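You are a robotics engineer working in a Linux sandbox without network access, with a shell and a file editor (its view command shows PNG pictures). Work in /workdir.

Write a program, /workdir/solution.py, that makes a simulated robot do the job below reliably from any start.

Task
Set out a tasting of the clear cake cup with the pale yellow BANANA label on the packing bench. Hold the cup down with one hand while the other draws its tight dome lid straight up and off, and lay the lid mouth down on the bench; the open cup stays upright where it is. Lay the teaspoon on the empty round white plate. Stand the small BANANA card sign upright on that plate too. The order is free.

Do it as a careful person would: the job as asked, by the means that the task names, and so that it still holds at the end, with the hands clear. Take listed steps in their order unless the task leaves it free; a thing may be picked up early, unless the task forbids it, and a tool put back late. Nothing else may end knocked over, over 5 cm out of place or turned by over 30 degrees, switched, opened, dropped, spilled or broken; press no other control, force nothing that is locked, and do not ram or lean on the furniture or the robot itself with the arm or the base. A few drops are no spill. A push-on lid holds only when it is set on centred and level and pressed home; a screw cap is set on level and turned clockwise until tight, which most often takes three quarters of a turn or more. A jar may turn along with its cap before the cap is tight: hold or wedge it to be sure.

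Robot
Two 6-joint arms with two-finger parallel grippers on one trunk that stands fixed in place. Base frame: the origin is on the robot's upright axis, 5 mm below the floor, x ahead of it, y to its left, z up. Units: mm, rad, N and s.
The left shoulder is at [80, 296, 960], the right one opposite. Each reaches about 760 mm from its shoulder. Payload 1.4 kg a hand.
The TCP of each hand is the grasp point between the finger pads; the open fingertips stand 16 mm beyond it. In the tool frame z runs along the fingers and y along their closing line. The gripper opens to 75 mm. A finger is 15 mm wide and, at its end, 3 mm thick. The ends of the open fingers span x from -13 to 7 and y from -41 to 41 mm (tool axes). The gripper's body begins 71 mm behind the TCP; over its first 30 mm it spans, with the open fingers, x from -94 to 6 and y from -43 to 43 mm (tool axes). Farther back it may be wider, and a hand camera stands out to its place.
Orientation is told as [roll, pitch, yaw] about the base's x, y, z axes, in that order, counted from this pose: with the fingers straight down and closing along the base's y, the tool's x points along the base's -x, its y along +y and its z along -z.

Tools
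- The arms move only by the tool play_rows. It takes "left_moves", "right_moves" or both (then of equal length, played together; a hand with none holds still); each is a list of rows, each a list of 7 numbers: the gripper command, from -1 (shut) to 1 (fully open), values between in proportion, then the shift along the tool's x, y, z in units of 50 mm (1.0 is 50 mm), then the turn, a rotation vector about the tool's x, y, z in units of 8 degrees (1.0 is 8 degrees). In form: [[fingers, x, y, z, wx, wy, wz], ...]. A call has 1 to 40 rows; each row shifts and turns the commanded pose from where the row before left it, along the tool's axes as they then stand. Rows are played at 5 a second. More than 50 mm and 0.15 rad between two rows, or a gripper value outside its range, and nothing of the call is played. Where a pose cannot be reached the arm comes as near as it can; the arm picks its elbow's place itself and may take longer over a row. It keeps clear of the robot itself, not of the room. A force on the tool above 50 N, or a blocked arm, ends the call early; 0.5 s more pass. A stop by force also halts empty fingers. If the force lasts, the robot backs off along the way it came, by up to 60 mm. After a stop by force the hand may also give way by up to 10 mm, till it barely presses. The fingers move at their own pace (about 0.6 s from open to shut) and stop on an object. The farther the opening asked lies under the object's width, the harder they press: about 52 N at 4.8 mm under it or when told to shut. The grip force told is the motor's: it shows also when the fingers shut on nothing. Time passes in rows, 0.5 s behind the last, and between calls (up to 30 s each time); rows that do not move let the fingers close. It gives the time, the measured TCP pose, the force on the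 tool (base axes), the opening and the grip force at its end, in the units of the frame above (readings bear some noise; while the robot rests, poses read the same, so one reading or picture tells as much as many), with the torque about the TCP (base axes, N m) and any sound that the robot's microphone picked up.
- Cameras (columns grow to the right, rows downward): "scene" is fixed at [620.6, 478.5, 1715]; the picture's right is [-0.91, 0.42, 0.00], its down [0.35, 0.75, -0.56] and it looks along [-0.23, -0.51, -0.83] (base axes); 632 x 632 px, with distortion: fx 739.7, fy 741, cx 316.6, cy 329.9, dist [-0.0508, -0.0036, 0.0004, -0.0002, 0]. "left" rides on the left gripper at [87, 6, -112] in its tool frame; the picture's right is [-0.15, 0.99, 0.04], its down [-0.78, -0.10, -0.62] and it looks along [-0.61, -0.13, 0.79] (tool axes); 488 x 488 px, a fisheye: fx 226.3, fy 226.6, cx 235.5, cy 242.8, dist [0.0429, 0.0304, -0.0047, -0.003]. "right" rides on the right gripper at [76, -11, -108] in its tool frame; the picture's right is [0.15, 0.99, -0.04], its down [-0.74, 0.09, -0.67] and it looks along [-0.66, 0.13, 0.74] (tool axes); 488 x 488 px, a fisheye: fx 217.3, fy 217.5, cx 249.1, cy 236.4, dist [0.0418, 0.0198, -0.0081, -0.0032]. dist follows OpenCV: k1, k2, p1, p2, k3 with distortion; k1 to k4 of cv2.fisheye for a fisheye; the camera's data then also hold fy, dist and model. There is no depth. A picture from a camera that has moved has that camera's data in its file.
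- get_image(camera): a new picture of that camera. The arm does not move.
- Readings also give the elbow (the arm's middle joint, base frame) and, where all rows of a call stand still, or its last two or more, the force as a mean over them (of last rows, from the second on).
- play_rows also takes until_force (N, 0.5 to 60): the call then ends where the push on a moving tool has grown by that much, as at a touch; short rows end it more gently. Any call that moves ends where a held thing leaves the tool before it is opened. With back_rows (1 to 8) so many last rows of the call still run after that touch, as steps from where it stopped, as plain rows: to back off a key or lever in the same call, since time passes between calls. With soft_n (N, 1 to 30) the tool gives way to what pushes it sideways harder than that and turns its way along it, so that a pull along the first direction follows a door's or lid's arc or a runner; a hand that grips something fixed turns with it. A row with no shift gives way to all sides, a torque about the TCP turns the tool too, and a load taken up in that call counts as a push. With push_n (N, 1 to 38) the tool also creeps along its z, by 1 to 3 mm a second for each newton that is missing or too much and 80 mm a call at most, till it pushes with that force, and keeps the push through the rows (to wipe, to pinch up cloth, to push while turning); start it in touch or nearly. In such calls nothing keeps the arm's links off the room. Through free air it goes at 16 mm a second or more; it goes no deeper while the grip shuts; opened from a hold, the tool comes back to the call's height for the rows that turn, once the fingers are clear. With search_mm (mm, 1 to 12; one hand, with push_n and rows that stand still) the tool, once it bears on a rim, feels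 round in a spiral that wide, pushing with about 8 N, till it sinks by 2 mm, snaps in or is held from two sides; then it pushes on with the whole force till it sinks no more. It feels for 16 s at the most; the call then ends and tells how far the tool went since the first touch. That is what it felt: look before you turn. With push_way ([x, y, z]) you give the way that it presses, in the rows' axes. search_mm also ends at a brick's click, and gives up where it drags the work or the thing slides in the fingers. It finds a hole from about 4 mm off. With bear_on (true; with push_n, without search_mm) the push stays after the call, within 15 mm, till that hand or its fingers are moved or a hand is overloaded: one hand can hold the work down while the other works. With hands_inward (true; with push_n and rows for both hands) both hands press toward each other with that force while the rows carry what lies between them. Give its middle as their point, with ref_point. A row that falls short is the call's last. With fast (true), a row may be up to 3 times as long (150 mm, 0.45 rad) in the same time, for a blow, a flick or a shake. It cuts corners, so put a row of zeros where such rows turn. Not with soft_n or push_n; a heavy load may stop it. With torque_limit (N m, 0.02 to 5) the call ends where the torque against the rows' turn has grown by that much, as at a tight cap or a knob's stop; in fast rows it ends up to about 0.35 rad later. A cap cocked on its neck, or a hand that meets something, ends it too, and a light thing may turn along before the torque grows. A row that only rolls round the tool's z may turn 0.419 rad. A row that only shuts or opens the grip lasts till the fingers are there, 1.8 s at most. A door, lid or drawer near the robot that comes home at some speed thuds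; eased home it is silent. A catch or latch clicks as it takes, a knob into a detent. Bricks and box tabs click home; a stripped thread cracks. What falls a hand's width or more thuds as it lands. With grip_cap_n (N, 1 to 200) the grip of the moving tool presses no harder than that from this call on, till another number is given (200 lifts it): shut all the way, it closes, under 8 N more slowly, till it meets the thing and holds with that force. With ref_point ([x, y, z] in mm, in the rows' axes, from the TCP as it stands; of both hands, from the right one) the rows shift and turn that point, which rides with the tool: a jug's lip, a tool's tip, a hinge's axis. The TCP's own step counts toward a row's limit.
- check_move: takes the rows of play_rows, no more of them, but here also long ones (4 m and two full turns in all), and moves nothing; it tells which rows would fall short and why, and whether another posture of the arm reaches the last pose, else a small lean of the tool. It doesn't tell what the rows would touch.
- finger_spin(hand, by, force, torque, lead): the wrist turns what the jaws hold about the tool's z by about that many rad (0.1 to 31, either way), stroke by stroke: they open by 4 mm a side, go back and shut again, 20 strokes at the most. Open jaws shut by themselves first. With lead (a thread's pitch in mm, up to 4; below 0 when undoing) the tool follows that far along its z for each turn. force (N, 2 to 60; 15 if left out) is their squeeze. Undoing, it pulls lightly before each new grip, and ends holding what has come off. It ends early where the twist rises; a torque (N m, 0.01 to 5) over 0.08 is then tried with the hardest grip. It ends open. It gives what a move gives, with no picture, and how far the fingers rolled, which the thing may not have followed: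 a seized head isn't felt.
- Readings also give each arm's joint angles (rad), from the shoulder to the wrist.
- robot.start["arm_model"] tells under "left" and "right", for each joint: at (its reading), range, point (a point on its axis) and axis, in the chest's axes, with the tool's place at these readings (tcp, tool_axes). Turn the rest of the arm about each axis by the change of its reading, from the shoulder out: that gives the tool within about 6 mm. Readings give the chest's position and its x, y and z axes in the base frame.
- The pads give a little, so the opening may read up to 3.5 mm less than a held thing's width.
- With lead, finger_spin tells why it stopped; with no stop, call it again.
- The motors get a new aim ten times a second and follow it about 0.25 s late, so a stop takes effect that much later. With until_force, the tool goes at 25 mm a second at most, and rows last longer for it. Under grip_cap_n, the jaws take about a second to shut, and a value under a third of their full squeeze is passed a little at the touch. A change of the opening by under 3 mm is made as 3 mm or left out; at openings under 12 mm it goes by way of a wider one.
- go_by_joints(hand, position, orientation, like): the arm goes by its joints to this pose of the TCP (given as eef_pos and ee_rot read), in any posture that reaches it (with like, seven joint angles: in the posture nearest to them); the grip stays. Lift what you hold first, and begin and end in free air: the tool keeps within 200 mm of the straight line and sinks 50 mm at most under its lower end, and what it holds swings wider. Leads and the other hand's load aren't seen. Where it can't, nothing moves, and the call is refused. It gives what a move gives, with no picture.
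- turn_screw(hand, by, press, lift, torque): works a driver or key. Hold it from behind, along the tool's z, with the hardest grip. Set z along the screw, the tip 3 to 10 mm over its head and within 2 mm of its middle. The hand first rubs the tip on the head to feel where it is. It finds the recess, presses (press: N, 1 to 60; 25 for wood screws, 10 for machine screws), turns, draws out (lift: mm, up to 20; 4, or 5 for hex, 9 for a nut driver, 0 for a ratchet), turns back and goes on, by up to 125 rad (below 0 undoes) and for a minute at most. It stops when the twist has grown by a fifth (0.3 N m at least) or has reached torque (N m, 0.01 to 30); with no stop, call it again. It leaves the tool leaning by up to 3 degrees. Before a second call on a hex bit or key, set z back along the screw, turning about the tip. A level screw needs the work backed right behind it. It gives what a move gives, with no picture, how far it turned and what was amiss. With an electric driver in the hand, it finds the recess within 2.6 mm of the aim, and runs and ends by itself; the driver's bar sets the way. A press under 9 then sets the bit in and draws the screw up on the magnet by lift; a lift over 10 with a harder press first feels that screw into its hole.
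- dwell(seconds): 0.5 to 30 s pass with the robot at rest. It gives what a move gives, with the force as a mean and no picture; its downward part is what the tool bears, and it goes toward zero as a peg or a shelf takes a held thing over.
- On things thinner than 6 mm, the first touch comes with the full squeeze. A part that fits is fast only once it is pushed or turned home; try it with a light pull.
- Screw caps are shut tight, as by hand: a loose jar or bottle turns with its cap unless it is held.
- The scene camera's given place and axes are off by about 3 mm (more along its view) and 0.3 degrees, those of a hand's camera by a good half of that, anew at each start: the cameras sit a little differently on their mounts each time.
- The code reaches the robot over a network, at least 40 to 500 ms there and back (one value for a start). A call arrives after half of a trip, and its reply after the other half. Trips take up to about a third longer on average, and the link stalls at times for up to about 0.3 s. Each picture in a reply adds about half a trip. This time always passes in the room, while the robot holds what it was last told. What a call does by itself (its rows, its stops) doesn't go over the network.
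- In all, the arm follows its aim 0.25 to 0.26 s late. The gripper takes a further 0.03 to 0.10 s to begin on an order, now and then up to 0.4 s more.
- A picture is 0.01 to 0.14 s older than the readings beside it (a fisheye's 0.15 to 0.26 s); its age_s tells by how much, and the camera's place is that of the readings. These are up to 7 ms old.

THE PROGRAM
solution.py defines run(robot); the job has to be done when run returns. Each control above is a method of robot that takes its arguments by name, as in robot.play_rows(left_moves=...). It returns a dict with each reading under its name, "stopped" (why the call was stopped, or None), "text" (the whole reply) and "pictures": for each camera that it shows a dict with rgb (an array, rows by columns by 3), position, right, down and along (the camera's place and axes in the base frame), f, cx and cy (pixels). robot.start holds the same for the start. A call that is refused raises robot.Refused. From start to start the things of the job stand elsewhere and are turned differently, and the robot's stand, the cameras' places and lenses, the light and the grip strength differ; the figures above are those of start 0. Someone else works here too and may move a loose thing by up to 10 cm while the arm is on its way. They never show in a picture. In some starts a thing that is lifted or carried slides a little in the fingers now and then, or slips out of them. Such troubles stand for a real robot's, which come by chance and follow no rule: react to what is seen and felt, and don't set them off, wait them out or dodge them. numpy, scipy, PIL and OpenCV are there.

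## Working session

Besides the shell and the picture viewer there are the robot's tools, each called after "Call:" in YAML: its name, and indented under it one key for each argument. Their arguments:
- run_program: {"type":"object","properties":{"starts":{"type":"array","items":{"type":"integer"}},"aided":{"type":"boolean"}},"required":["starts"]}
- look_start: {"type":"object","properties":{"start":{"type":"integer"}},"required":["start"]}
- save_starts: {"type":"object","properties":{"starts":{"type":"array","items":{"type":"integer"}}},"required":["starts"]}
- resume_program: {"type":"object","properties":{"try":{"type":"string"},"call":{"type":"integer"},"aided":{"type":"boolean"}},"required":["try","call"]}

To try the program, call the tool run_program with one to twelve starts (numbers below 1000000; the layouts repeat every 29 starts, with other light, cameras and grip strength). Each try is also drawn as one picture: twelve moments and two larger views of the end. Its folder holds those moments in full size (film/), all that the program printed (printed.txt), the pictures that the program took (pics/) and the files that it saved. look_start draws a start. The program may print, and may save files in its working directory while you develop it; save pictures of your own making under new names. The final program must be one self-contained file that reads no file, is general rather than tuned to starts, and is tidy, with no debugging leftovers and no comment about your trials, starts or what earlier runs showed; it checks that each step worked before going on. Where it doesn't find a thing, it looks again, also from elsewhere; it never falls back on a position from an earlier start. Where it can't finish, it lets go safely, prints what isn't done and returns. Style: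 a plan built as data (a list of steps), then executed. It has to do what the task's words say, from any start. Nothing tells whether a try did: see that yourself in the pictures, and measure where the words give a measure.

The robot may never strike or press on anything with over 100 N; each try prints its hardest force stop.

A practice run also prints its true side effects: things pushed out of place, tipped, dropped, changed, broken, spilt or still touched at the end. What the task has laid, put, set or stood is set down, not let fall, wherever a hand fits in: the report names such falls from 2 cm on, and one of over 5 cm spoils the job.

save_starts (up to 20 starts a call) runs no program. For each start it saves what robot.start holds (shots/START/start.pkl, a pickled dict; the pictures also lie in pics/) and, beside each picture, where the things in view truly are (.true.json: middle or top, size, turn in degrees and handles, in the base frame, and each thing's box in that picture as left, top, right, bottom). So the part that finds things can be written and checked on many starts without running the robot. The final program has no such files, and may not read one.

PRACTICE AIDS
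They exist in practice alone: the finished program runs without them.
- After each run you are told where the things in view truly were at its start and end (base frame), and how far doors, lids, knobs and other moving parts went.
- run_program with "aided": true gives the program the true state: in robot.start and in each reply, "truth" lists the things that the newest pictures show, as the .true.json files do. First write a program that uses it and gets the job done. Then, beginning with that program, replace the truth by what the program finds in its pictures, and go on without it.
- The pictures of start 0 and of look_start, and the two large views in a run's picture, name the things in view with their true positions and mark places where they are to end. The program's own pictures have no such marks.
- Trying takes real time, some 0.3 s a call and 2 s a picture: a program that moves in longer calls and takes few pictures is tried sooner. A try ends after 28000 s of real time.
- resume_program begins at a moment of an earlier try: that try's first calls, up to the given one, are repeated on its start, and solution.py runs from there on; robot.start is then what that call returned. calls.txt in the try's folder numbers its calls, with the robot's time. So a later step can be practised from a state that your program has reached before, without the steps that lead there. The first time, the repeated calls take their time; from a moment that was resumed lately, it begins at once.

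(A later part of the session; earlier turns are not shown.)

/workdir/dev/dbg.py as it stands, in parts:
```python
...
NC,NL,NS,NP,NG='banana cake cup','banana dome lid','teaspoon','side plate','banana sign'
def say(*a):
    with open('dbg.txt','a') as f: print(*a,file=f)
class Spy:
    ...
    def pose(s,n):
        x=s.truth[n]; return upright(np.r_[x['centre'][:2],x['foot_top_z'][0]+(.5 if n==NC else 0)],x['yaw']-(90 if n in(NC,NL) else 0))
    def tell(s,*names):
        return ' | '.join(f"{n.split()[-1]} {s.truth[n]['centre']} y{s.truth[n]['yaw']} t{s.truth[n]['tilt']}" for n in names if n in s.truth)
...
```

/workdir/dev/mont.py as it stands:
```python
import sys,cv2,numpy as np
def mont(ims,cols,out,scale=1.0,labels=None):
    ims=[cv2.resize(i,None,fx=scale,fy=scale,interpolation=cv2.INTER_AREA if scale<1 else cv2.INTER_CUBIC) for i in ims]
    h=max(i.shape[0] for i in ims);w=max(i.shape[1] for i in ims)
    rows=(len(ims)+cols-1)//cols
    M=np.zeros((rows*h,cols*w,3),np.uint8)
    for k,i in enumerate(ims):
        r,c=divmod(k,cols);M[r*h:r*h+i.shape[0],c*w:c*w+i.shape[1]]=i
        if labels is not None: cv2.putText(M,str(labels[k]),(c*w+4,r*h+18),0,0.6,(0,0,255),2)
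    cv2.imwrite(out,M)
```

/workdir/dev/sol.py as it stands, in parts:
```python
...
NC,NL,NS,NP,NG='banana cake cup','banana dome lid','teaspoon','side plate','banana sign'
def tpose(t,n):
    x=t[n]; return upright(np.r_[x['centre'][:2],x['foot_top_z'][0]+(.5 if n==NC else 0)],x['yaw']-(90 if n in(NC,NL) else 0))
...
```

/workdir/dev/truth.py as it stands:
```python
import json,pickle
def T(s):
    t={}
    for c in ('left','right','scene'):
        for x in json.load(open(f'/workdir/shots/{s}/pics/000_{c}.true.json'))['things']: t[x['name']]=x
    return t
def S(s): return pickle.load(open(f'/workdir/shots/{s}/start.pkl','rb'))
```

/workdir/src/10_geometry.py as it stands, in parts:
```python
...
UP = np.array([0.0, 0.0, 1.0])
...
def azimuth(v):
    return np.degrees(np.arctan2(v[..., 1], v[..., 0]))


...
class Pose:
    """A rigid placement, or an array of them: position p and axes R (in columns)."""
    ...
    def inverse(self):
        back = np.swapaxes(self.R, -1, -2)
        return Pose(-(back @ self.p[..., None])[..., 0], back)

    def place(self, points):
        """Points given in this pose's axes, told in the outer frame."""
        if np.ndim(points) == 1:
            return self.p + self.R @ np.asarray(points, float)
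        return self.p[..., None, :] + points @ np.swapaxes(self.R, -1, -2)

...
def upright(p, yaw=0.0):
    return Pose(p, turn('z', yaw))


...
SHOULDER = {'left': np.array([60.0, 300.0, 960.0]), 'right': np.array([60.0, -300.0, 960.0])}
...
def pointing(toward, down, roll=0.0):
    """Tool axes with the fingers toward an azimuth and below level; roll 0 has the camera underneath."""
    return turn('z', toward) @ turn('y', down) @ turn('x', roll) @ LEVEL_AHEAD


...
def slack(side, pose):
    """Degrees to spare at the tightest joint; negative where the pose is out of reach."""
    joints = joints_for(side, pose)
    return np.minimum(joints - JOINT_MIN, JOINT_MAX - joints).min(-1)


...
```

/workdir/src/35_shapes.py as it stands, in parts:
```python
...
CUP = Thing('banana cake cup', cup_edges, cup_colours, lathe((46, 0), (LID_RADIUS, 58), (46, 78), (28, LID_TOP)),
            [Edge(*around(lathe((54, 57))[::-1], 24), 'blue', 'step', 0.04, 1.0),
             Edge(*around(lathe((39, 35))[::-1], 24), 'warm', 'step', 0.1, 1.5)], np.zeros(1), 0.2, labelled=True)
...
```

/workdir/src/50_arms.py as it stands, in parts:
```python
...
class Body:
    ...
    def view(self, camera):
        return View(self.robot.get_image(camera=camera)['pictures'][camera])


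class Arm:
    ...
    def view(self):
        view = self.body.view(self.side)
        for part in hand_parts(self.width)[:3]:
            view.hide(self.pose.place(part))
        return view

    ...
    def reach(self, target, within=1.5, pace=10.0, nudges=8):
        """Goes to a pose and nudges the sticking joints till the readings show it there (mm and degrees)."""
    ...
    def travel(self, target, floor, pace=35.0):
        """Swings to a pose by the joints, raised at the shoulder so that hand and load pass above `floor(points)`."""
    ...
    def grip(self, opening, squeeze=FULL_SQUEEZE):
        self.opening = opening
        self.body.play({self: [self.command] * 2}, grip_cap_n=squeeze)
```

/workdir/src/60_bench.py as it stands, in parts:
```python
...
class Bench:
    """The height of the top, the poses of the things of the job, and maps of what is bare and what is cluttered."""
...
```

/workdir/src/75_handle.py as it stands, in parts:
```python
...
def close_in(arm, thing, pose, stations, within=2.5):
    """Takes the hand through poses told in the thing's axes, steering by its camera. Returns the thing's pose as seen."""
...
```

```bash
cd /workdir && cat src/70_transfer.py src/75_handle.py src/80_lid.py dev/dbg.py dev/h9.py dev/g2.py dev/mk.sh dev/d.sh dev/sol.py
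```

```text
# ---------------------------------------------------------------- planning the spoon's and the sign's way to the plate

PAD = np.array([-3.0, 0.0, 8.0])

# A thing is pinched at one of its `points`, the likeliest first, in the plane through its x axis that leans by `lean`;
# the fingers may meet that plane up to `play` degrees aslant. It goes `offset` beside the plate's middle.
Handling = namedtuple('Handling', 'points lean play opening offset')
HANDLING = {SPOON: Handling(vector((-5, 12, -25, -42), 0, 10), 0, 20, 34, 44),
            SIGN: Handling(vector((0, -20, 20), -4, 35), SIGN_LEAN, 36, 48, 20)}
Transfer = namedtuple('Transfer', 'cost arm grasp held spot')


def short_of(poses, mm):
    """The poses from which the hand comes down to these, halfway between straight down and along its fingers."""
    return poses.shifted(mm * unit(UP - poses.R[..., 2]))


def strain(arm, poses):
    """A cost that grows as the joints near their limits, and is infinite out of reach."""
    spare = slack(arm.side, poses)
    return np.where(spare > 0, np.maximum(22 - spare, 0) ** 2 / 12, np.inf)


def awkwardness(bench, arm, poses, opening, ignored):
    """The cost of working at each pose: strain there and on the way in, crowding, and nearness to the top."""
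    cost = strain(arm, poses) + 0.3 * strain(arm, short_of(poses, 60))
    reached = np.isfinite(cost)
    headroom = poses[reached].place(np.concatenate(hand_parts(opening)[2:]))[..., 2].min(-1) - bench.level
    headroom -= PLATE_HEIGHT * (PLATE in ignored)
    cost[reached] += bench.crowding(poses[reached].place(hand_points(opening)), ignored)
    cost[reached] += np.where(headroom > 6, np.maximum(30 - headroom, 0), np.inf)
    return cost


def plan_transfer(arms, bench, thing, spots, spot_costs):
    """The easiest way for one of the arms to take a thing from where it is to one of the spots."""
    how = HANDLING[thing]
    point, side, down = combinations(np.arange(len(how.points)), (0, 180), np.arange(30, 151, 5))
    aligned = Pose(R=turn('z', side) @ pointing(0, down)) @ Pose(-PAD)
    skew, slant = combinations(np.arange(-50, 51, 10), np.linspace(-1, 1, 9))
    met = turn('z', skew) @ turn('x', slant * how.play - how.lean)
    grasps = Pose(how.points[point, None], met) @ aligned[:, None]
    held = Pose(how.points[point], turn('x', -how.lean)) @ aligned
    options = []
    for arm in arms:
        taking = awkwardness(bench, arm, bench.poses[thing] @ grasps, how.opening, [thing])
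        taking += skew ** 2 / 20 + 70 * slant ** 2
        leaving = awkwardness(bench, arm, spots @ held[:, None], how.opening, [thing, PLATE]) + spot_costs
        costs = taking.min(1) + leaving.min(1) + (down - 90) ** 2 / 80 + norm(how.points[point] - how.points[0]) ** 2 / 25
        best = np.argmin(costs)
        options.append(Transfer(costs[best], arm, grasps[best, np.argmin(taking[best])], held[best],
                                spots[np.argmin(leaving[best])]))
    return min(options, key=lambda option: option.cost)


def spots_on_plate(bench, thing):
    """Poses beside the plate's middle, with a cost for nearing its rim or what is already on it."""
    yaw, side = combinations(np.arange(0, 360, 10), np.arange(0, 360, 18))
    middle = bench.poses[PLATE].p + UP * PLATE_FLOOR
    spots = upright(middle + HANDLING[thing].offset * heading(yaw + side), yaw)
    outline = spots.place(around(thing.solid, 8)[0])
    extent = norm((outline - middle)[..., :2]).max(-1)
    fits = extent < PLATE_RADIUS - 2
    return spots[fits], (bench.crowding(outline, [thing, PLATE]) + extent - extent.min())[fits]


# ---------------------------------------------------------------- taking and setting down

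def track(view, thing, pose, shift=6.0):
    """Where a thing that is expected at about this pose shows in a view; None if it doesn't."""
    for offsets in (np.zeros((1, 3)), 2.5 * shift * heading(np.arange(0, 360, 60))):
        best = max((thing.fit(view, pose.shifted(offset), shift) for offset in offsets), key=lambda seen: seen.quality)
        if best.quality > thing.least_quality:
            return best.pose
    return None


def close_in(arm, thing, pose, stations, within=2.5):
    """Takes the hand through poses told in the thing's axes, steering by its camera. Returns the thing's pose as seen."""
    for station in stations:
        arm.reach(pose @ station, within)
        pose = track(arm.view(), thing, pose)
        if pose is None:
            raise Setback(f'the {thing.name} is not where it was')
    return pose


def take(bench, thing, plan):
    arm, pose, how = plan.arm, bench.poses[thing], HANDLING[thing]
    arm.opening = how.opening
    arm.travel(pose @ short_of(plan.grasp, 65), bench.high_road)
    pose = close_in(arm, thing, pose, [short_of(plan.grasp, 65), short_of(plan.grasp, 35)])
    if thing is SPOON:
        arm.reach(pose @ plan.grasp.raised(10))
        say('  touch', np.diff(arm.touch_down(pose @ plan.grasp)), (pose.inverse() @ arm.pose).p - plan.grasp.p)
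    else:
        arm.reach(pose @ plan.grasp, within=2.5)
    arm.view()
    arm.grip(0)
    del bench.poses[thing]
    arm.load = plan.held.inverse().place(thing.solid)
    arm.follow([arm.command.raised(30)], 10)
    arm.view()


def set_down(bench, thing, plan):
    arm, plate = plan.arm, bench.poses[PLATE]
    final = plate.inverse() @ plan.spot @ plan.held
    arm.travel(plate @ final.raised(35), bench.low_road, pace=20)
    plate = close_in(arm, PLATE, plate, [final.raised(35), final.raised(20)])
    arm.reach(plate @ final.raised(14))
    say('  touch', np.diff(arm.touch_down(plate @ final)), (plate.inverse() @ arm.pose).p - final.p)
    arm.view()
    arm.grip(26)
    arm.load = NO_LOAD
    bench.poses[thing] = plan.spot
    arm.follow([short_of(arm.command, 75)], 10)
    arm.view()


# ---------------------------------------------------------------- opening the cup

FACET = 36  # the cup's wall and the lid's flange have ten flats, one of them under the label
LID_SKIRT = 54.8
LID_DROOP = 12.0
Opening = namedtuple('Opening', 'cost cup holder hold puller pinch')


def pinch_at(puller, height, down):
    """The hand at the near edge of a lid, one finger under its flange and one on it."""
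    return Pose((-64, 0, height), pointing(0, down, 90 if puller.side == 'left' else -90)) @ Pose((3, 0, 0))


def way_of(pose):
    return unit(pose.R[..., 2] * (1, 1, 0))


def backed(pose, back, up=0.0):
    return pose.shifted(UP * up - way_of(pose) * back)


def pinch_options(bench, arm, cups):
    """Ways to pinch the flange, in the cup's axes, and what each costs with the cup at each of these poses."""
    flat, off = combinations(np.arange(0, 360, FACET), (-12, -6, 0, 6, 12))
    pinches = upright((0, 0, 0), flat + off) @ pinch_at(arm, FLANGE_HEIGHT, 1)
    poses = cups[:, None] @ pinches
    return pinches, np.abs(off) + strain(arm, poses) + 0.5 * bench.crowding(poses.place(hand_points(20)), [CUP])


def hold_options(bench, arm, cups):
    """Ways to grip the wall across one corner, which hold only if they meet it squarely, and their costs."""
    corner, down, lean = combinations(np.arange(FACET / 2, 360, FACET), (42, 46, 50, 55), (-10, -5, 0, 5, 10))
    holds = upright((0, 0, 0), corner) @ Pose((-25.5, 0, 35), turn('x', lean) @ pointing(0, down, 180)) @ Pose((-7, 0, -16))
    spare = np.min([slack(arm.side, cups[:, None] @ upright((0, 0, 0), error) @ holds) for error in (-5, 5)], 0)
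    costs = 3 * np.maximum(10 - spare, 0) + 1.5 * np.abs(lean) + 0.5 * np.abs(down - 46)
    costs += np.where(holds.place(hand_points(FULL_OPENING))[..., 2].min(1) > 2, 0, np.inf)
    return holds, costs + 0.5 * bench.crowding((cups[:, None] @ holds).place(hand_points(FULL_OPENING)), [CUP])


def plan_opening(holder, puller, bench):
    """How to hold and pinch the cup, and the pose near its own at which both hands can do so with ease."""
    cup, options = bench.poses[CUP], []
    slides = [np.zeros(3)] + [mm * heading(way) for mm in (20, 40, 60, 90, 130) for way in (150, 180, 210, 240, 270)]
    turns = np.arange(-18, 19, 3)
    for slide in slides:
        sliding = slide.any() * (12 + norm(slide) / 2 + bench.crowding(cup.shifted(slide).place(CUP.solid), [CUP]))
        if options and sliding > min(option.cost for option in options):
            continue
        cups = upright(cup.p + slide, cup.yaw + turns)
        holds, hold_costs = hold_options(bench, holder, cups)
        pinches, pinch_costs = pinch_options(bench, puller, cups)
        pinch_costs += np.minimum(0.5 * strain(puller, cup @ pinches), 25)
        apart = wrap(azimuth(way_of(pinches)) - azimuth(way_of(holds))[:, None])
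        costs = hold_costs[:, :, None] + pinch_costs[:, None] + np.abs(turns)[:, None, None] / 2
        costs += sliding + np.where(apart >= 80, np.abs(apart - 90), np.inf)
        k, i, j = np.unravel_index(np.argmin(costs), costs.shape)
        options.append(Opening(costs[k, i, j], cups[k], holder, holds[i], puller, pinches[j]))
    return min(options, key=lambda option: option.cost)


def spot_for_lid(puller, bench):
    """A bare place near the cup, turned the way that the hand should come."""
    room = cv2.distanceTransform(bench.bare.astype(np.uint8), cv2.DIST_L2, 5) * CELL
    places, room = bench.places[::2, ::2], room[::2, ::2]
    roomy = room > 0.5 * LID_RADIUS
    places, room = places[roomy], room[roomy]
    costs = np.maximum(LID_RADIUS + 35 - room, 0) ** 2 / 8 + norm(places - bench.poses[CUP].p) / 6
    costs += bench.crowding(places[:, None] + lathe((LID_RADIUS, 0), (LID_RADIUS / 2, 0))[::4])
    spots = upright(places[:, None], azimuth(places - SHOULDER[puller.side])[:, None] + np.arange(-45, 46, 15))
    costs = costs[:, None] + sum(strain(puller, spots @ pinch_at(puller, height, down)) for height, down in ((46, 10), (25, 35)))
    reached = np.isfinite(costs)
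    if not reached.any():
        raise Setback('there is no bare place for the lid within reach')
    spots = spots[reached]
    return spots[np.argmin(costs[reached] + bench.crowding((spots @ pinch_at(puller, 20, 20)).place(hand_points(20))))]


def pinch_flange(bench, arm, pinch):
    """Returns the cup's pose as this hand sees it."""
    cup = bench.poses[CUP]
    arm.opening = 22
    arm.travel(cup @ backed(pinch, 45, 35), bench.high_road)
    cup = close_in(arm, CUP, cup, [backed(pinch, 45, 35), backed(pinch, 22, 3), backed(pinch, 10)])
    arm.reach(cup @ pinch, within=1.2, nudges=5)
    arm.view()
    for squeeze in (5, FULL_SQUEEZE):
        arm.grip(0, squeeze)
    return cup


def shift_cup(bench, arm, target):
    """Slides and turns the cup, which this hand grips, over the top."""
    cup = bench.poses[CUP]
    if max(cup.gap(target)) > 2:
        arm.glide(target @ cup.inverse() @ arm.pose, pace=4)
    bench.poses[CUP] = target


def withdraw(bench, arm, opening):
    """Lets go of the cup, backs away level and returns to the lookout."""
    arm.grip(opening)
    arm.glide(backed(arm.pose, 22, 2), pace=6)
    arm.glide(backed(arm.pose, 20, 35))
    arm.travel(lookout(arm.side), bench.high_road)


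def fetch_cup(body, bench, target):
    """Has the arm that finds it easier take the cup by the flange and slide it to a pose."""
    cup = bench.poses[CUP]
    ends = Pose(np.array([cup.p, target.p]), np.array([cup.R, target.R]))
    options = [(arm, *pinch_options(bench, arm, ends)) for arm in body.arms]
    arm, pinches, costs = min(options, key=lambda option: option[2].sum(0).min())
    if np.isinf(costs.sum(0).min()):
        raise Setback('the cup is out of reach')
    pinch_flange(bench, arm, pinches[np.argmin(costs.sum(0))])
    shift_cup(bench, arm, target)
    withdraw(bench, arm, 24)


def hold_wall(bench, arm, hold):
    cup = bench.poses[CUP]
    arm.opening = FULL_OPENING
    arm.travel(cup @ backed(hold, 50, 35), bench.high_road)
    cup = close_in(arm, CUP, cup, [backed(hold, 50, 35), backed(hold, 25, 5)])
    for _ in range(3):
        cup = close_in(arm, CUP, cup, [backed(hold, 12), backed(hold, 5)], within=1.5)
        arm.reach(cup @ hold, within=1.2, nudges=3)
        arm.view()
        for squeeze in (4, 30, FULL_SQUEEZE):
            arm.grip(0, squeeze)
            say('  w', arm.width)
        if arm.width > 62:
            return
        arm.grip(FULL_OPENING)
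    raise Setback('the fingers find no hold on the cup')


def draw_lid(body, plan):
    """Presses the cup down and draws the flange up ever harder, each wrist bracing against the other's leverage."""
    holder, puller = plan.holder, plan.puller
    at_rest = {arm: joints_for(arm.side, arm.command) for arm in body.arms}
    for pull in np.arange(0, 28, 1.5):
        leverage = min(45 * pull, 600)
        loads = {holder: (-UP * (12 + 0.8 * pull), np.cross(way_of(puller.pose), UP) * leverage),
                 puller: (UP * pull, np.cross(UP, way_of(holder.pose)) * leverage)}
        aims = {arm: tool_pose(arm.side, within_limits(joints + deflection(arm.side, joints, *loads[arm])))
                for arm, joints in at_rest.items()}
        body.play({arm: [arm.command.toward(aim, share) for share in (1 / 3, 2 / 3, 1)] for arm, aim in aims.items()})
        if body.readings.get('heard') or holder.width < 55 or puller.width < 3:
            break
    holder.follow([tool_pose(holder.side, at_rest[holder])], 12)
    return pull


def lay_lid(bench, arm, spot):
    arm.load = (pinch_at(arm, FLANGE_HEIGHT, -LID_DROOP)).inverse().place(FLANGE[::6])
    arm.travel(spot @ pinch_at(arm, 70, 10), lambda points: bench.low_road(points) - 15, pace=15)
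    arm.reach(spot @ pinch_at(arm, 62, 10), within=3)
    arm.reach(spot @ pinch_at(arm, 43, 10), within=3)
    arm.view()
    arm.grip(15)
    arm.view()
    arm.load = NO_LOAD
    arm.glide(spot @ pinch_at(arm, 28, 22), pace=4)
    arm.view()
    say('  touch', np.diff(arm.touch_down(spot @ pinch_at(arm, 17, 22))))
    arm.view()
    arm.glide(spot @ backed(pinch_at(arm, 24, 35), 4), pace=6)
    arm.view()
    arm.follow([backed(arm.command, 25, 5), backed(arm.command, 45, 70)], 8)
    arm.view()


# ---- DEV ONLY
import pickle, time
np.set_printoptions(precision=1, suppress=True, linewidth=200)
NC,NL,NS,NP,NG='banana cake cup','banana dome lid','teaspoon','side plate','banana sign'
def say(*a):
    with open('dbg.txt','a') as f: print(*a,file=f)
class Spy:
    def __init__(s, robot):
        s.r=robot; s.start=robot.start; s.Refused=robot.Refused; s.log=[]; s.truth={}; s.tag=''; s.n=0; s.moves=[]
        s.take(robot.start); SPY.append(s)
    def take(s,d):
        if 'left_eef_pos' in d: s.last={k:v for k,v in d.items() if k not in('pictures','arm_model')}
        for t in d.get('truth',[]): s.truth[t['name']]=t
        return d
    def play_rows(s,**k):
        s.n+=1; d=s.take(s.r.play_rows(**k)); s.moves.append((k,s.last))
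        extra=[(k,v) for k,v in d.items() if k not in s.start and k not in('stopped','truth') and 'mean' not in k and 'joints allow' not in k]
        if d['stopped'] or extra: say('   !',s.n,d['stopped'],extra)
        return d
    def get_image(s,camera):
        s.n+=1; d=s.take(s.r.get_image(camera=camera)); s.log.append(dict(tag=s.tag,n=s.n,cam=camera,pic=d['pictures'][camera],read=s.last,truth=dict(s.truth))); return d
    def pose(s,n):
        x=s.truth[n]; return upright(np.r_[x['centre'][:2],x['foot_top_z'][0]+(.5 if n==NC else 0)],x['yaw']-(90 if n in(NC,NL) else 0))
    def tell(s,*names):
        return ' | '.join(f"{n.split()[-1]} {s.truth[n]['centre']} y{s.truth[n]['yaw']} t{s.truth[n]['tilt']}" for n in names if n in s.truth)
    def save(s): pickle.dump(s.log,open('log.pkl','wb')); pickle.dump(s.moves,open('moves.pkl','wb'))
def lookout(side):
    s=1 if side=='left' else -1
    return Pose((380,330*s,1130),pointing(-20*s,57))
def begin(robot):
    spy=Spy(robot); b=Body(spy)
    for a in b.arms:
        if a.pose.p[2]<1000: a.follow([a.command.raised(1010-a.pose.p[2])],35)
    for a in b.arms: a.travel(lookout(a.side),lambda p:1020)
    return spy,b
_track=track
def track(view,thing,pose,*a,**k):
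    r=_track(view,thing,pose,*a,**k)
    SPY[0].log[-1].setdefault('tracks',[]).append((thing.name,(pose.p,pose.R),None if r is None else (r.p,r.R))); return r
SPY=[]
def run(robot):
    spy,b=begin(robot); b.left.view(); b.right.view()
    try: work(spy,b)
    except Setback as e: say('SETBACK',e)
    finally: spy.save()
def exert(b,rest,loads,n=4):
    aims={a:tool_pose(a.side,within_limits(rest[a]+deflection(a.side,rest[a],f,np.zeros(3)))) for a,f in loads.items()}
    b.play({a:[a.command.toward(aim,(i+1)/n) for i in range(n)] for a,aim in aims.items()})
def work(spy,b):
    bench=Bench(); bench.level=spy.pose(NP).p[2]; L,R=b.arms
    cup0=cup=spy.pose(NC); h=cup.yaw+90
    hold=upright((0,0,0),90)@Pose((-27,0,33),pointing(0,50,180))@Pose((-7,0,-16))
    spy.tag='hold'
    L.travel(cup@backed(hold,50,35),bench.high_road)
    cup=close_in(L,CUP,cup,[backed(hold,50,35),backed(hold,20,5)],1.5); L.reach(cup@hold,1.2,nudges=4)
    spy.tag='push'; R.opening=8; cup=cup0
    def at(r,z): return upright((0,0,0),-108)@Pose((-r,0,z),pointing(0,16,-90))@Pose((0,0,-16))
    R.travel(cup@at(95,85),bench.high_road)
    cup=close_in(R,CUP,cup,[at(95,85),at(70,35)],1.5); R.reach(cup@at(46,33),1.2,nudges=4)
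    rest={a:joints_for(a.side,a.command) for a in b.arms}; d=heading(h+170)
    F=lambda: 'BL %.1f BR %.1f'%(np.dot(L.reading('wrist_force'),d),np.dot(R.reading('wrist_force'),d))
    say(F(),spy.tell(NC))
    exert(b,rest,{L:-8*d,R:8*d},12); say(F(),spy.tell(NC)); L.view(); R.view()
    for op in (71.5,68,64.5,61,57.5,54,50,46):
        L.grip(op); say(op,'w',L.width,'S',L.reading('grip_force'),F(),spy.tell(NC))
    exert(b,rest,{L:0*d,R:0*d},12)
def run(robot):
    spy,b=begin(robot); b.view('scene'); b.left.view(); b.right.view()
    try: work(spy,b)
    except Setback as e: say('SETBACK',e)
    spy.save()
def work(spy,b):
    bench=Bench(); bench.level=spy.pose(NP).p[2]
    bench.poses={CUP:spy.pose(NC),PLATE:upright(spy.pose(NP).p),SPOON:spy.pose(NS),SIGN:spy.pose(NG)}
    for th,N in ((SPOON,NS),(SIGN,NG)):
      for k in range(3):
        b.view('scene'); bench.poses[th]=spy.pose(N)
        plan=plan_transfer(b.arms,bench,th,*spots_on_plate(bench,th)); say(th.name,plan.arm.side,'cost %.0f'%plan.cost, spy.tell(N))
        try:
            spy.tag='take '+N; take(bench,th,plan); say('  w',plan.arm.width,spy.tell(N))
            spy.tag='set '+N; set_down(bench,th,plan); say('  before',spy.log[-2]['truth'][N]['centre'],spy.log[-2]['truth'][N]['tilt'],'after',spy.tell(N),'miss',spy.pose(N).p-plan.spot.p,wrap(spy.pose(N).yaw-plan.spot.yaw))
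            plan.arm.travel(lookout(plan.arm.side),bench.high_road); break
        except Setback as e:
            say('  setback',e); plan.arm.load=NO_LOAD; plan.arm.travel(lookout(plan.arm.side),bench.high_road)
    spy.tag='end'; b.view('scene'); b.left.view(); b.right.view()
#!/bin/bash
# usage: mk.sh [experiment.py]
cd /workdir
if [ -n "$1" ]; then cat src/[0-9]*.py dev/dbg.py dev/$1 > solution.py; else cat src/[0-9]*.py > solution.py; fi
python3 -m py_compile solution.py && wc -l solution.py
cd /workdir; r=$(ls runs | tail -1 | cut -c1-3); for d in $(ls -d runs/${1:-$r}_* | sort -V); do echo "== $d"; cut -c1-${2:-190} $d/dbg.txt; done
import glob,sys,pickle,time,json
sys.path.insert(0,'/workdir/dev')
for _f in sorted(glob.glob('/workdir/src/[0-9]*.py')): exec(compile(open(_f).read(),_f,'exec'))
from truth import T as TR,S as ST
from mont import mont
np.set_printoptions(precision=1, suppress=True, linewidth=200)
NC,NL,NS,NP,NG='banana cake cup','banana dome lid','teaspoon','side plate','banana sign'
def tpose(t,n):
    x=t[n]; return upright(np.r_[x['centre'][:2],x['foot_top_z'][0]+(.5 if n==NC else 0)],x['yaw']-(90 if n in(NC,NL) else 0))
def LOG(run,s): return pickle.load(open(glob.glob(f'/workdir/runs/{run}_start{s}')[0]+'/log.pkl','rb'))
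def rp(d,h): return Pose(d[h+'_eef_pos'],Rotation.from_euler('xyz',d[h+'_ee_rot']).as_matrix()@np.diag([-1,1,-1]))
def V(e):
    v=View(e['pic'])
    if e['cam']!='scene':
        for part in hand_parts(e['read'][e['cam']+'_width'])[:3]: v.hide(rp(e['read'],e['cam']).place(part))
    return v
def crop(v,p,mm,size=400,pts=None):
    c=v.pixels(p); r=max(8,int(mm*v.focal[0]/norm(p-v.camera.p))); S=size/(2*r)
    M=np.array([[S,0,size/2-S*c[0]],[0,S,size/2-S*c[1]]])
    im=cv2.warpAffine(v.rgb[...,::-1].copy(),M,(size,size),flags=cv2.INTER_CUBIC)
    if pts is not None:
        for u in (v.pixels(pts)-c)*S+size/2: cv2.circle(im,(int(round(u[0])),int(round(u[1]))),1,(0,0,255),-1)
    return im
def epts(v,shape,p): return p.place(np.concatenate([e.points for e in shape(p.inverse().place(v.camera.p))]))
def MOV(run,s): return pickle.load(open(f'/workdir/runs/{run}_start{s}/moves.pkl','rb'))
```

View /workdir/start0/pics/000_scene.png

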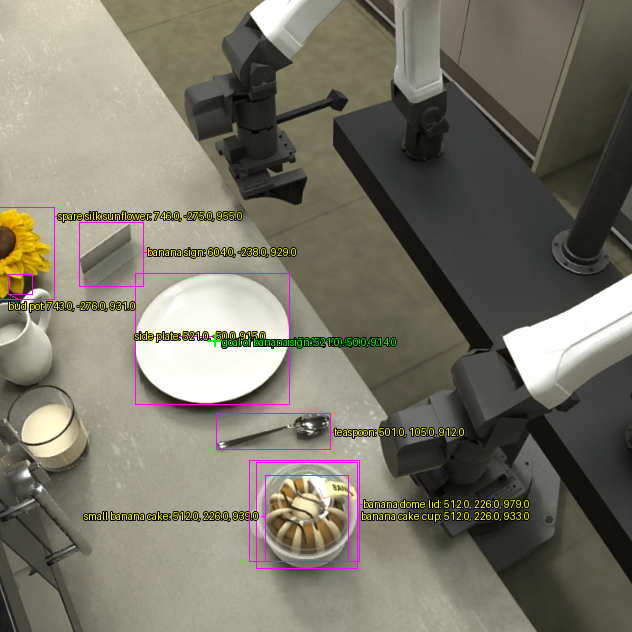

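View /workdir/start0/pics/000_left.png

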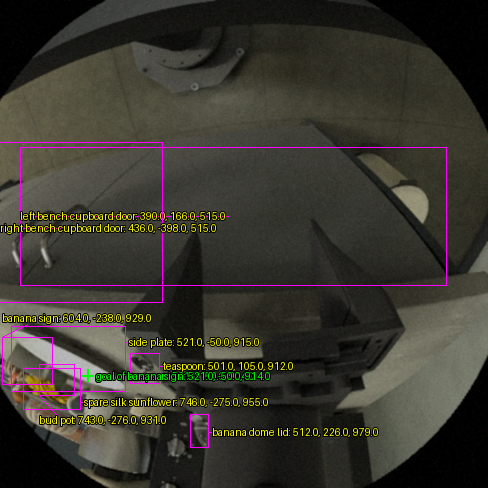

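```bash
cd /workdir && python3 -c "
import json,glob
f=sorted(glob.glob('shots/0/pics/*scene*.true.json'))[0]
d=json.load(open(f))
for t in (d if isinstance(d,list) else d.get('things',d)):
    if 'banana' in str(t): print(t)
"; ls runs | tail -40 | tr '\n' ' '; cat dev/h8.py dev/h3.py
```

```text
{'name': 'banana cake cup', 'centre': [512.0, 226.0, 933.0], 'size': [101.0, 96.0, 56.0], 'yaw': -97.0, 'tilt': 0, 'foot_top_z': [904.0, 961.0], 'box': [256, 462, 357, 568]}
{'name': 'banana sign', 'centre': [604.0, -238.0, 929.0], 'size': [88.0, 29.0, 49.0], 'yaw': 22.0, 'tilt': 0, 'foot_top_z': [905.0, 954.0], 'box': [79, 222, 143, 286]}
{'name': 'small banana cake', 'centre': [512.0, 226.0, 939.0], 'size': [85.0, 85.0, 61.0], 'yaw': -69.0, 'tilt': 0, 'foot_top_z': [908.0, 969.0], 'box': [265, 475, 348, 561]}
{'name': 'banana dome lid', 'centre': [512.0, 226.0, 979.0], 'size': [111.0, 111.0, 37.0], 'yaw': -97.0, 'tilt': 0, 'foot_top_z': [961.0, 998.0], 'box': [249, 460, 359, 561]}
010_start4 010_start5 010_start6 010_start7 010_start8 010_start9 011_start2 012_start0 012_start5 013_start0 013_start1 013_start9 014_start14 014_start2 015_start14 015_start2 015_start3 016_start10 016_start15 016_start18 016_start21 016_start7 016_start8 017_start15 017_start18 017_start2 018_start15 018_start2 019_start17 020_start15 020_start18 020_start2 020_start7 021_start2 021_start7 022_start5 023_start36 023_start65 023_start7 024_start5 def run(robot):
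    spy=Spy(robot); b=Body(spy); L,R=b.arms; R.opening=0; spy.tag='x'
    try:
        L.follow([backed(L.command,40,10),backed(L.command,50,120)],15)
        R.travel(Pose((440,0,1080),pointing(70,-15,-90)),lambda p:0,12); R.view(); say(R.width,spy.tell(NL))
        c=np.array(spy.truth[NL]['centre']); L.opening=66
        def at(r,z=0): return Pose(c,turn('z',-80))@Pose((-r-16,0,z),pointing(0,0,90))
        L.travel(at(110),lambda p:1000); L.reach(at(80)); L.reach(at(12)); L.grip(0,5); say(L.width,R.width,spy.tell(NL))
        p=R.pose; R.grip(30); R.reach(backed(p,-9,4),1); R.view(); say(L.width,spy.tell(NL))
        R.grip(0,4); R.view(); say(R.width,L.width,spy.tell(NL))
        L.grip(70); R.view(); say(R.width,spy.tell(NL)); L.reach(at(90),5); R.view(); say(R.width,spy.tell(NL))
        for cap in (15,200):
            R.grip(0,cap); say(R.width,spy.tell(NL)); R.view()
    except Setback as e: say('SETBACK',e)
    finally: spy.save()
def work(spy,b):
    bench=Bench(); bench.level=spy.pose(NP).p[2]; L,R=b.arms
    cup=spy.pose(NC); radial=azimuth(cup.p-SHOULDER['right'])
    k=np.round(wrap(radial-10+180-cup.yaw)/36)*36; frame=upright((0,0,0),k-180); d=heading(cup.yaw+k-180); say('dir',wrap(cup.yaw+k-180))
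    spy.tag='pinch'; R.opening=46
    def at(r,z): return frame@Pose((-r-16,0,z+23),pointing(0,0,-90))
    R.travel(cup@at(100,80),bench.high_road)
    cup=close_in(R,CUP,cup,[at(100,80),at(70,48),at(62,46)],1.5)
    c0=spy.pose(NC).p; r=52; out=[]
    for z in list(range(44,80,2))+list(range(80,100,3)):
        now=cup.shifted(spy.pose(NC).p-c0)
        R.reach(now@at(r+9 if z<62 else r+3,z),0.8,nudges=5)
        c=spy.pose(NC).p
        for i in range(30):
            dz=np.clip(0.6*((now@at(0,z)).inverse()@R.pose).p@np.array([0,-1,0]),-1,1)
            R.follow([R.command.shifted(1.5*d+R.pose.R[:,1]*dz)],3)
            if (spy.pose(NC).p-c)@d>0.9: break
        now=cup.shifted(spy.pose(NC).p-c0); p=((now@frame).inverse()@R.pose)
        tips=p.place(np.array([(0,R.width/2,16),(0,-R.width/2,16)])); tip=tips[np.argmin(tips[:,2])]
        r=-tip[0]; out.append('%.1f:%.1f'%(tip[2],r))
        R.reach(now@at(r+9 if z<62 else r+3,z),2,nudges=3)
        if z in(50,62,74): R.view()
    say(' '.join(out)); say(spy.tell(NC))
```

```bash
cd /workdir && ls runs | head -24 | tr '\n' ' '; for r in runs/00[1-9]_*; do echo "== $r $(wc -l < $r/printed.txt)"; head -c 700 $r/printed.txt | cut -c1-170 | head -5; done 2>/dev/null | head -80
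```

```text
003_start0 004_start0 005_start0 006_start0 007_start0 008_start0 009_start0 010_start0 010_start1 010_start10 010_start11 010_start2 010_start3 010_start4 010_start5 010_start6 010_start7 010_start8 010_start9 011_start2 012_start0 012_start5 013_start0 013_start1 == runs/003_start0 47
<class 'list'> ['stopped', 'text', 'time', 'left_eef_pos', 'left_ee_rot', 'left_wrist_force', 'left_wrist_torque', 'left_width', 'left_grip_force', 'left_joint angles', '
t1.6 left cmd[ 298.3  243.7 1055.3] err[  3.1   1.1 -21.7] rerr[-0.1 -0.2  0.1] F[-4.4, 0.9, -1.9] w75.0 g0.0 
time: 1.6
left_eef_pos: [301.4, 244.8, 1033.6]
left_ee_rot: [-0.012, -0.002, 0.0]
== runs/004_start0 24
t1.4 left cmd[ 298.3  243.7 1015.3] err[ 3.6  1.1 -2.7] rerr[-0.1 -0.1  0.1] F[-5.1, -0.7, -2.9] w75.0 g0.0 
t2.9 right cmd[ 306.6 -300.9 1014.5] err[ 0.1  0.5 -2.2] rerr[-0.   0.1 -0.1] F[-3.9, -0.1, -3.1] w75.0 g0.1 
t6.1 right cmd[ 381.7   74.3 1105. ] err[ 2.6 -5.   5.3] rerr[ 0.1 -0.3  0.3] F[-2.4, -3.6, 0.4] w10.6 g0.0 
t7.6 right cmd[ 420.8  119.8 1005. ] err[-2.8 -5.   0.5] rerr[-0.4  0.2  0.3] F[-3.0, -4.2, 1.1] w10.6 g0.0 
t9.6 left cmd[ 452.  226. 1065.] err[-1.8  0.7 -3.4] rerr[-0.2  0.7  0.4] F[-0.6, 0.6, 0.6] w75.0 g0.0 
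== runs/005_start0 28
t1.4 left cmd[ 298.3  243.7 1015.3] err[ 3.6  1.1 -2.7] rerr[-0.1 -0.1  0.1] F[-5.1, -0.7, -2.9] w75.0 g0.0 
[-0.414, 0.335, 0.0, 1.588, 1.15, 0.855, 1.682]
t8.0 left cmd[475.6 291.6 945. ] err[-1.6  2.1  6.5] rerr[ 0.6 -0.8 -0.1] F[0.2, 1.4, 1.7] w75.0 g0.1 
t11.0 left cmd[497.5 252.2 945. ] err[-4.3 -0.3  3.5] rerr[-0.3  0.  -0.3] F[-6.0, -0.3, 0.4] w75.0 g0.0 
     banana cake cup [518.0, 222.0, 933.0] yaw -93.0 tilt 0 [905.0, 961.0]
== runs/006_start0 39
t9.4 left cmd[475.6 291.6 945. ] err[-0.   3.5  5.1] rerr[ 0.4 -1.1 -0.3] F[0.2, 0.6, 1.9] w75.0 g0.1 
t12.2 left cmd[495.5 255.7 941. ] err[-0.9  1.4  7.3] rerr[-0.3 -1.  -0. ] F[-0.6, 0.6, 2.2] w75.0 g0.0 
     banana cake cup [519.0, 221.0, 933.0] yaw -93.0 tilt 0 [904.0, 961.0]
t17.2 right cmd[459.5 153.4 988.1] err[-1.3 -3.5  2.4] rerr[-0.4  0.   0. ] F[-3.4, -4.2, 1.4] w49.9 g0.1 
t19.7 right cmd[479.3 176.  983.1] err[ 0.9 -3.4  6.3] rerr[ 0.2 -0.9 -0.1] F[-4.3, -4.4, 0.6] w49.9 g0.0 
== runs/007_start0 58
t12.3 left cmd[495.5 255.7 939. ] err[-1.7  1.2  7. ] rerr[-0.2 -0.9 -0.4] F[-1.5, 0.1, 1.5] w75.0 g0.0 
t15.1 left cmd[495.5 255.7 939. ] err[-0.   0.7  5.9] rerr[-0.1 -0.9 -0.1] F[-0.6, 0.0, 1.0] w59.6 g8.0 
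t16.5 left cmd[495.5 255.7 939. ] err[-0.   0.7  5.9] rerr[-0.1 -0.9 -0.1] F[-1.3, 0.6, 0.7] w57.0 g35.6 
     banana cake cup [525.0, 221.0, 933.0] yaw -93.0 tilt 0 [905.0, 961.0]
t25.7 right cmd[480.7 174.3 966. ] err[ 0.5 -2.3  4.4] rerr[ 0.  -0.3  0.1] F[-2.4, -4.2, 2.0] w24.6 g0.0 
== runs/008_start0 32
  left tcp[-46.1  -0.5  42.6] az125.7 pitch44.7 roll-1.0 q[53 19 25 26 28] true[512.0, 226.0, 933.0] -97.0 0
  left tcp[-44.   -1.1  43.2] az126.0 pitch45.6 roll-0.2 q[47 21 28 31 28] true[512.0, 226.0, 933.0] -97.0 0
  4 t19.9 z946.9 Fz0.2 w69.5 g6.2 
   t23.5 z946.9 Fz0.6 w69.5 g5.8 
  8 t24.4 z946.9 Fz-0.4 w69.5 g5.9 
== runs/009_start0 23
  left tcp[-41.7  -0.7  44.4] az125.1 pitch46.2 roll-0.5 q[54 25 31 28 33] true[512.0, 225.0, 933.0] -97.0 0
  4 t22.6 z946.4 Fz0.3 w70.2 g17.2 
  30 t24.0 z946.6 Fz-0.7 w69.0 g29.4 
  right tcp[-64.8   6.9  58.2] az-119.8 pitch6.5 roll1.2 q[67 41  8 31 53 52] true[515.0, 224.0, 933.0] -99.0 0
  right tcp[-67.4   5.5  53.8] az-121.4 pitch-0.6 roll-0.1 q[49 41 13 34 41 29] true[516.0, 225.0, 933.0] -99.0 0
```

```bash
cd /workdir && cat runs/019_start17/dbg.txt; cat runs/022_start5/dbg.txt | cut -c1-200; tail -3 runs/024_start5/calls.txt
```

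```text
dir 34.00000000000003
44.4:44.9 55.2:45.7 56.1:45.0 56.1:45.6 56.7:45.8 62.0:51.3 64.8:48.4 64.3:49.1 67.0:47.0 63.5:49.7 73.9:44.0 62.9:49.2 75.5:42.1 64.6:48.2 80.7:38.6 81.9:38.4 72.6:42.6 90.0:30.5 67.5:47.1 87.3:32.5 84.1:36.9 93.9:27.0 89.5:30.9 102.3:5.2 99.7:5.8
cup [567.0, 256.0, 932.0] y-78.0 t1
   ! 1 None [('left hand out of reach, approached as far as the arm can', 'row 5 (row 5: joint 4 at its end (1 is at the shoulder); short by 8.0 mm and 0.0 rad)')]
7.7 lid [450.0, 65.0, 1074.0] y-48.0 t4
15 38.6 7.2 lid [450.0, 66.0, 1072.0] y-48.0 t6
   ! 16 None [('right hand out of reach, approached as far as the arm can', 'row 2 (row 2: joint 4 at its end (1 is at the shoulder); short by 10.0 mm and 0.017 rad)')]
38.6 lid [450.0, 66.0, 1072.0] y-47.0 t5
38.3 lid [450.0, 66.0, 1072.0] y-47.0 t5
34.1 lid [451.0, 68.0, 1069.0] y-47.0 t4
63 80.9 s get_image
64 83.0 s play_rows
65 87.8 s play_rows
```

```bash
cd /workdir && cat > dev/i1.py <<'E'
import sys; sys.path.insert(0,'dev')
from sol import *
for s in range(29):
    t=TR(s); c=tpose(t,NC)
    out=[]
    for side in('left','right'):
        r=azimuth(c.p-SHOULDER[side]); o=[]
        for down in(90,75,60,45,30):
            P=Pose(c.p+UP*86,pointing(r,down,np.arange(0,360,15)))@Pose((0,0,-16))
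            k=slack(side,P); o.append('%d:%.0f/%d'%(down,k.max(),(k>2).sum()))
        out.append(' '.join(o))
    print(s,c.p,'%.0f'%c.yaw,' | '.join(out))
E
python3 dev/i1.py
```

```text
0 [512.  226.  904.5] 173 90:-12/0 75:17/17 60:40/17 45:62/15 30:48/15 | 90:-184/0 75:-116/0 60:-51/0 45:-9/0 30:29/15
1 [551.  293.  904.5] -166 90:-22/0 75:12/6 60:37/15 45:61/15 30:56/15 | 90:-254/0 75:-186/0 60:-119/0 45:-60/0 30:-22/0
2 [551.  234.  891.5] -177 90:-21/0 75:15/8 60:40/15 45:64/15 30:55/15 | 90:-208/0 75:-140/0 60:-73/0 45:-25/0 30:14/4
3 [537.  323.  909.5] -166 90:-23/0 75:13/10 60:37/17 45:61/15 30:54/15 | 90:-269/0 75:-202/0 60:-135/0 45:-74/0 30:-32/0
4 [518.  263.  910.5] -169 90:-14/0 75:16/14 60:38/17 45:61/15 30:50/15 | 90:-215/0 75:-148/0 60:-81/0 45:-31/0 30:14/4
5 [563.  204.  901.5] 172 90:-30/0 75:8/4 60:36/15 45:61/15 30:61/15 | 90:-199/0 75:-132/0 60:-65/0 45:-16/0 30:23/8
6 [592.  240.  906.5] -159 90:-47/0 75:2/0 60:32/15 45:59/15 30:67/15 | 90:-243/0 75:-176/0 60:-109/0 45:-50/0 30:-16/0
7 [511.  146.  909.5] -169 90:-23/0 75:14/10 60:37/17 45:61/15 30:53/15 | 90:-132/0 75:-66/0 60:-15/0 45:31/8 30:53/15
8 [532.  207.  907.5] 161 90:-23/0 75:13/10 60:37/17 45:61/15 30:54/15 | 90:-184/0 75:-117/0 60:-51/0 45:-9/0 30:29/15
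9 [628.  318.  899.5] 179 90:-69/0 75:-17/0 60:29/8 45:53/15 30:73/15 | 90:-317/0 75:-249/0 60:-183/0 45:-124/0 30:-79/0
10 [530.  148.  901.5] -171 90:-22/0 75:13/6 60:38/15 45:61/15 30:56/15 | 90:-142/0 75:-75/0 60:-21/0 45:24/6 30:48/15
11 [547.  204.  901.5] -177 90:-22/0 75:12/6 60:37/15 45:61/15 30:57/15 | 90:-189/0 75:-122/0 60:-56/0 45:-14/0 30:29/10
12 [556.  232.  902.5] -170 90:-25/0 75:11/4 60:37/15 45:61/15 30:58/15 | 90:-214/0 75:-146/0 60:-79/0 45:-31/0 30:14/4
13 [560.  272.  896.5] 159 90:-22/0 75:13/6 60:38/15 45:62/15 30:57/15 | 90:-241/0 75:-174/0 60:-107/0 45:-48/0 30:-16/0
14 [626.  349.  903.5] 162 90:-71/0 75:-18/0 60:28/8 45:53/15 30:73/15 | 90:-339/0 75:-271/0 60:-205/0 45:-146/0 30:-101/0
15 [560.  266.  910.5] -157 90:-30/0 75:8/4 60:35/15 45:61/15 30:59/15 | 90:-242/0 75:-175/0 60:-108/0 45:-48/0 30:-16/0
16 [644.  302.  904.5] -178 90:-86/0 75:-31/0 60:16/4 45:46/15 30:69/15 | 90:-318/0 75:-250/0 60:-184/0 45:-125/0 30:-79/0
17 [495.  225.  903.5] 178 90:-7/0 75:18/17 60:41/17 45:62/17 30:45/15 | 90:-172/0 75:-105/0 60:-44/0 45:-0/0 30:37/15
18 [567.  274.  909.5] 167 90:-30/0 75:7/2 60:34/15 45:61/15 30:61/15 | 90:-252/0 75:-184/0 60:-117/0 45:-58/0 30:-19/0
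19 [605.  212.  904.5] -179 90:-59/0 75:-14/0 60:31/10 45:58/15 30:72/15 | 90:-233/0 75:-166/0 60:-99/0 45:-44/0 30:-2/0
20 [561.  320.  897.5] 167 90:-23/0 75:12/6 60:38/15 45:62/15 30:57/15 | 90:-276/0 75:-209/0 60:-142/0 45:-83/0 30:-41/0
21 [526.  153.  908.5] -174 90:-23/0 75:12/8 60:36/15 45:61/15 30:56/15 | 90:-146/0 75:-79/0 60:-25/0 45:21/6 30:47/15
22 [524.  137.  906.5] -168 90:-22/0 75:12/6 60:37/15 45:61/15 30:56/15 | 90:-134/0 75:-67/0 60:-15/0 45:30/8 30:53/15
23 [510.  287.  899.5] -180 90:-8/0 75:18/17 60:41/17 45:62/17 30:46/15 | 90:-224/0 75:-156/0 60:-89/0 45:-34/0 30:2/2
24 [609.  214.  894.5] 164 90:-57/0 75:-12/0 60:32/12 45:59/15 30:71/15 | 90:-233/0 75:-166/0 60:-99/0 45:-45/0 30:-9/0
25 [655.  243.  903.5] -177 90:-97/0 75:-37/0 60:15/2 45:45/15 30:65/15 | 90:-286/0 75:-219/0 60:-152/0 45:-93/0 30:-48/0
26 [541.  259.  903.5] -164 90:-22/0 75:14/10 60:38/17 45:62/15 30:54/15 | 90:-223/0 75:-156/0 60:-89/0 45:-34/0 30:4/2
27 [523.  143.  904.5] 176 90:-22/0 75:13/8 60:37/15 45:61/15 30:55/15 | 90:-136/0 75:-69/0 60:-15/0 45:29/8 30:52/15
28 [577.  120.  891.5] 157 90:-49/0 75:1/0 60:32/15 45:61/15 30:68/15 | 90:-153/0 75:-86/0 60:-31/0 45:15/4 30:44/15
```

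```bash
cd /workdir && cat > dev/i2.py <<'E'
def work(spy,b):
    bench=Bench(); bench.level=spy.pose(NP).p[2]; L,R=b.arms
    cup=spy.pose(NC); spy.tag='top'
    def at(a,z): return upright((0,0,0),180+a)@Pose((0,0,z),pointing(0,66,0))@Pose((3,0,-16))
    L.travel(cup@at(-50,130),bench.high_road)
    for a in range(-50,-5,5):
        cup=close_in(L,CUP,cup,[at(a,105),at(a,95)],1.2); L.reach(cup@at(a,90),1.0,nudges=5)
        out=[]
        for cap in (3,15,200):
            L.grip(0,cap); out.append('w%.1f z%.1f'%(L.width,(cup.inverse()@L.pose).place(np.array([-3,0,16.]))[2]))
            if L.width<30: break
        L.view(); say(a,*out,spy.tell(NC))
        L.grip(75); L.reach(cup@at(a,105),3)
E
bash dev/mk.sh i2.py
```

```text
1168 solution.py
```

Call:
run_program:
  starts: [7]
  aided: true

```text
start 7: the program ran to its end; ended at 337 s after 268 calls; force stops 0; side effects: cup banana was pushed out of place; cup banana/cap is still touched; cup banana was moved or tipped; picture: runs/025_start7/film.png
truly, at the start (base frame, mm): banana cake cup middle [511.0, 146.0, 938.0], turned -79.0 degrees; teaspoon middle [409.0, 35.0, 917.0], turned 135.0 degrees; side plate middle [460.0, -155.0, 920.0], turned 89.0 degrees; banana sign middle [514.0, -306.0, 935.0], turned -132.0 degrees; banana dome lid middle [511.0, 146.0, 984.0], turned -79.0 degrees; small banana cake middle [511.0, 146.0, 944.0], turned -51.0 degrees; carrot dome lid middle [595.0, -594.0, 984.0], turned -57.0 degrees; small carrot cake middle [595.0, -594.0, 944.0], turned -130.0 degrees; carrot cake cup middle [595.0, -594.0, 938.0], turned -57.0 degrees
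truly, at the end (base frame, mm): banana cake cup middle [703.0, 234.0, 938.0], turned 23.0 degrees; teaspoon middle [409.0, 35.0, 917.0], turned 135.0 degrees; side plate middle [460.0, -155.0, 920.0], turned 89.0 degrees; banana sign middle [514.0, -306.0, 935.0], turned -132.0 degrees; small banana cake middle [702.0, 233.0, 944.0], turned 56.0 degrees; banana dome lid middle [703.0, 234.0, 984.0], turned 23.0 degrees; microwave door middle [768.0, 214.0, 1051.0], turned to -0.0 degrees (shut 0.0, open 100.0); microwave timer dial middle [738.0, -15.0, 1007.0], turned to 0.0 degrees (shut 0.0, open 300.0); microwave power dial middle [738.0, -15.0, 1104.0], turned to 180.0 degrees (shut 0.0, open 180.0); microwave turntable middle [934.0, 204.0, 958.0], turned to 0.0 degrees (shut 0.0, open 90.0); glass of glaze middle [668.0, -82.0, 952.0], turned 67.0 degrees; spare silk sunflower middle [682.0, -376.0, 960.0], turned 89.0 degrees; cream jug middle [648.0, -198.0, 960.0], turned -138.0 degrees; bud pot middle [679.0, -376.0, 936.0], turned 89.0 degrees; carrot dome lid middle [595.0, -594.0, 984.0], turned -57.0 degrees; small carrot cake middle [595.0, -594.0, 944.0], turned -130.0 degrees
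truly, parts that move: microwave door turns from 0 (shut) to 100 (open) degrees: 0 at the start, 0 to 0 on the way, -0 at the end; microwave power dial turns from 0 (shut) to 180 (open) degrees: 180 at the start, 180 to 180 on the way, 180 at the end; microwave timer dial turns from 0 (shut) to 300 (open) degrees: 0 at the start, 0 to 0 on the way, 0 at the end; microwave turntable turns from 0 (shut) to 90 (open) degrees: 0 at the start, 0 to 0 on the way, 0 at the end
```

```bash
cd /workdir && bash dev/d.sh
```

```text
== runs/025_start7
-50 w55.5 z90.1 w54.5 z90.9 w54.0 z90.9 cup [512.0, 145.0, 938.0] y-78.0 t0
-45 w54.8 z90.4 w54.2 z90.4 w54.0 z90.4 cup [515.0, 141.0, 938.0] y-69.0 t0
-40 w54.8 z90.3 w54.2 z90.3 w53.8 z90.2 cup [519.0, 136.0, 938.0] y-55.0 t0
-35 w0.0 z88.7 cup [550.0, 131.0, 938.0] y-51.0 t0
-30 w0.0 z94.6 cup [572.0, 132.0, 938.0] y-45.0 t0
-25 w0.0 z94.3 cup [603.0, 139.0, 938.0] y-37.0 t0
-20 w0.0 z81.7 cup [641.0, 177.0, 938.0] y-17.0 t0
-15 w0.2 z93.5 cup [687.0, 216.0, 938.0] y-15.0 t0
   ! 268 stopped in row 6 (left hand): the arm was blocked (hand on something outside); the commanded pose is now the measured one [('stops so far', 1), ('stopped in row 6 (left hand)', 'the
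SETBACK a move was stopped: stopped in row 6 (left hand): the arm was blocked (hand on something outside); the commanded pose is now the measured one
```

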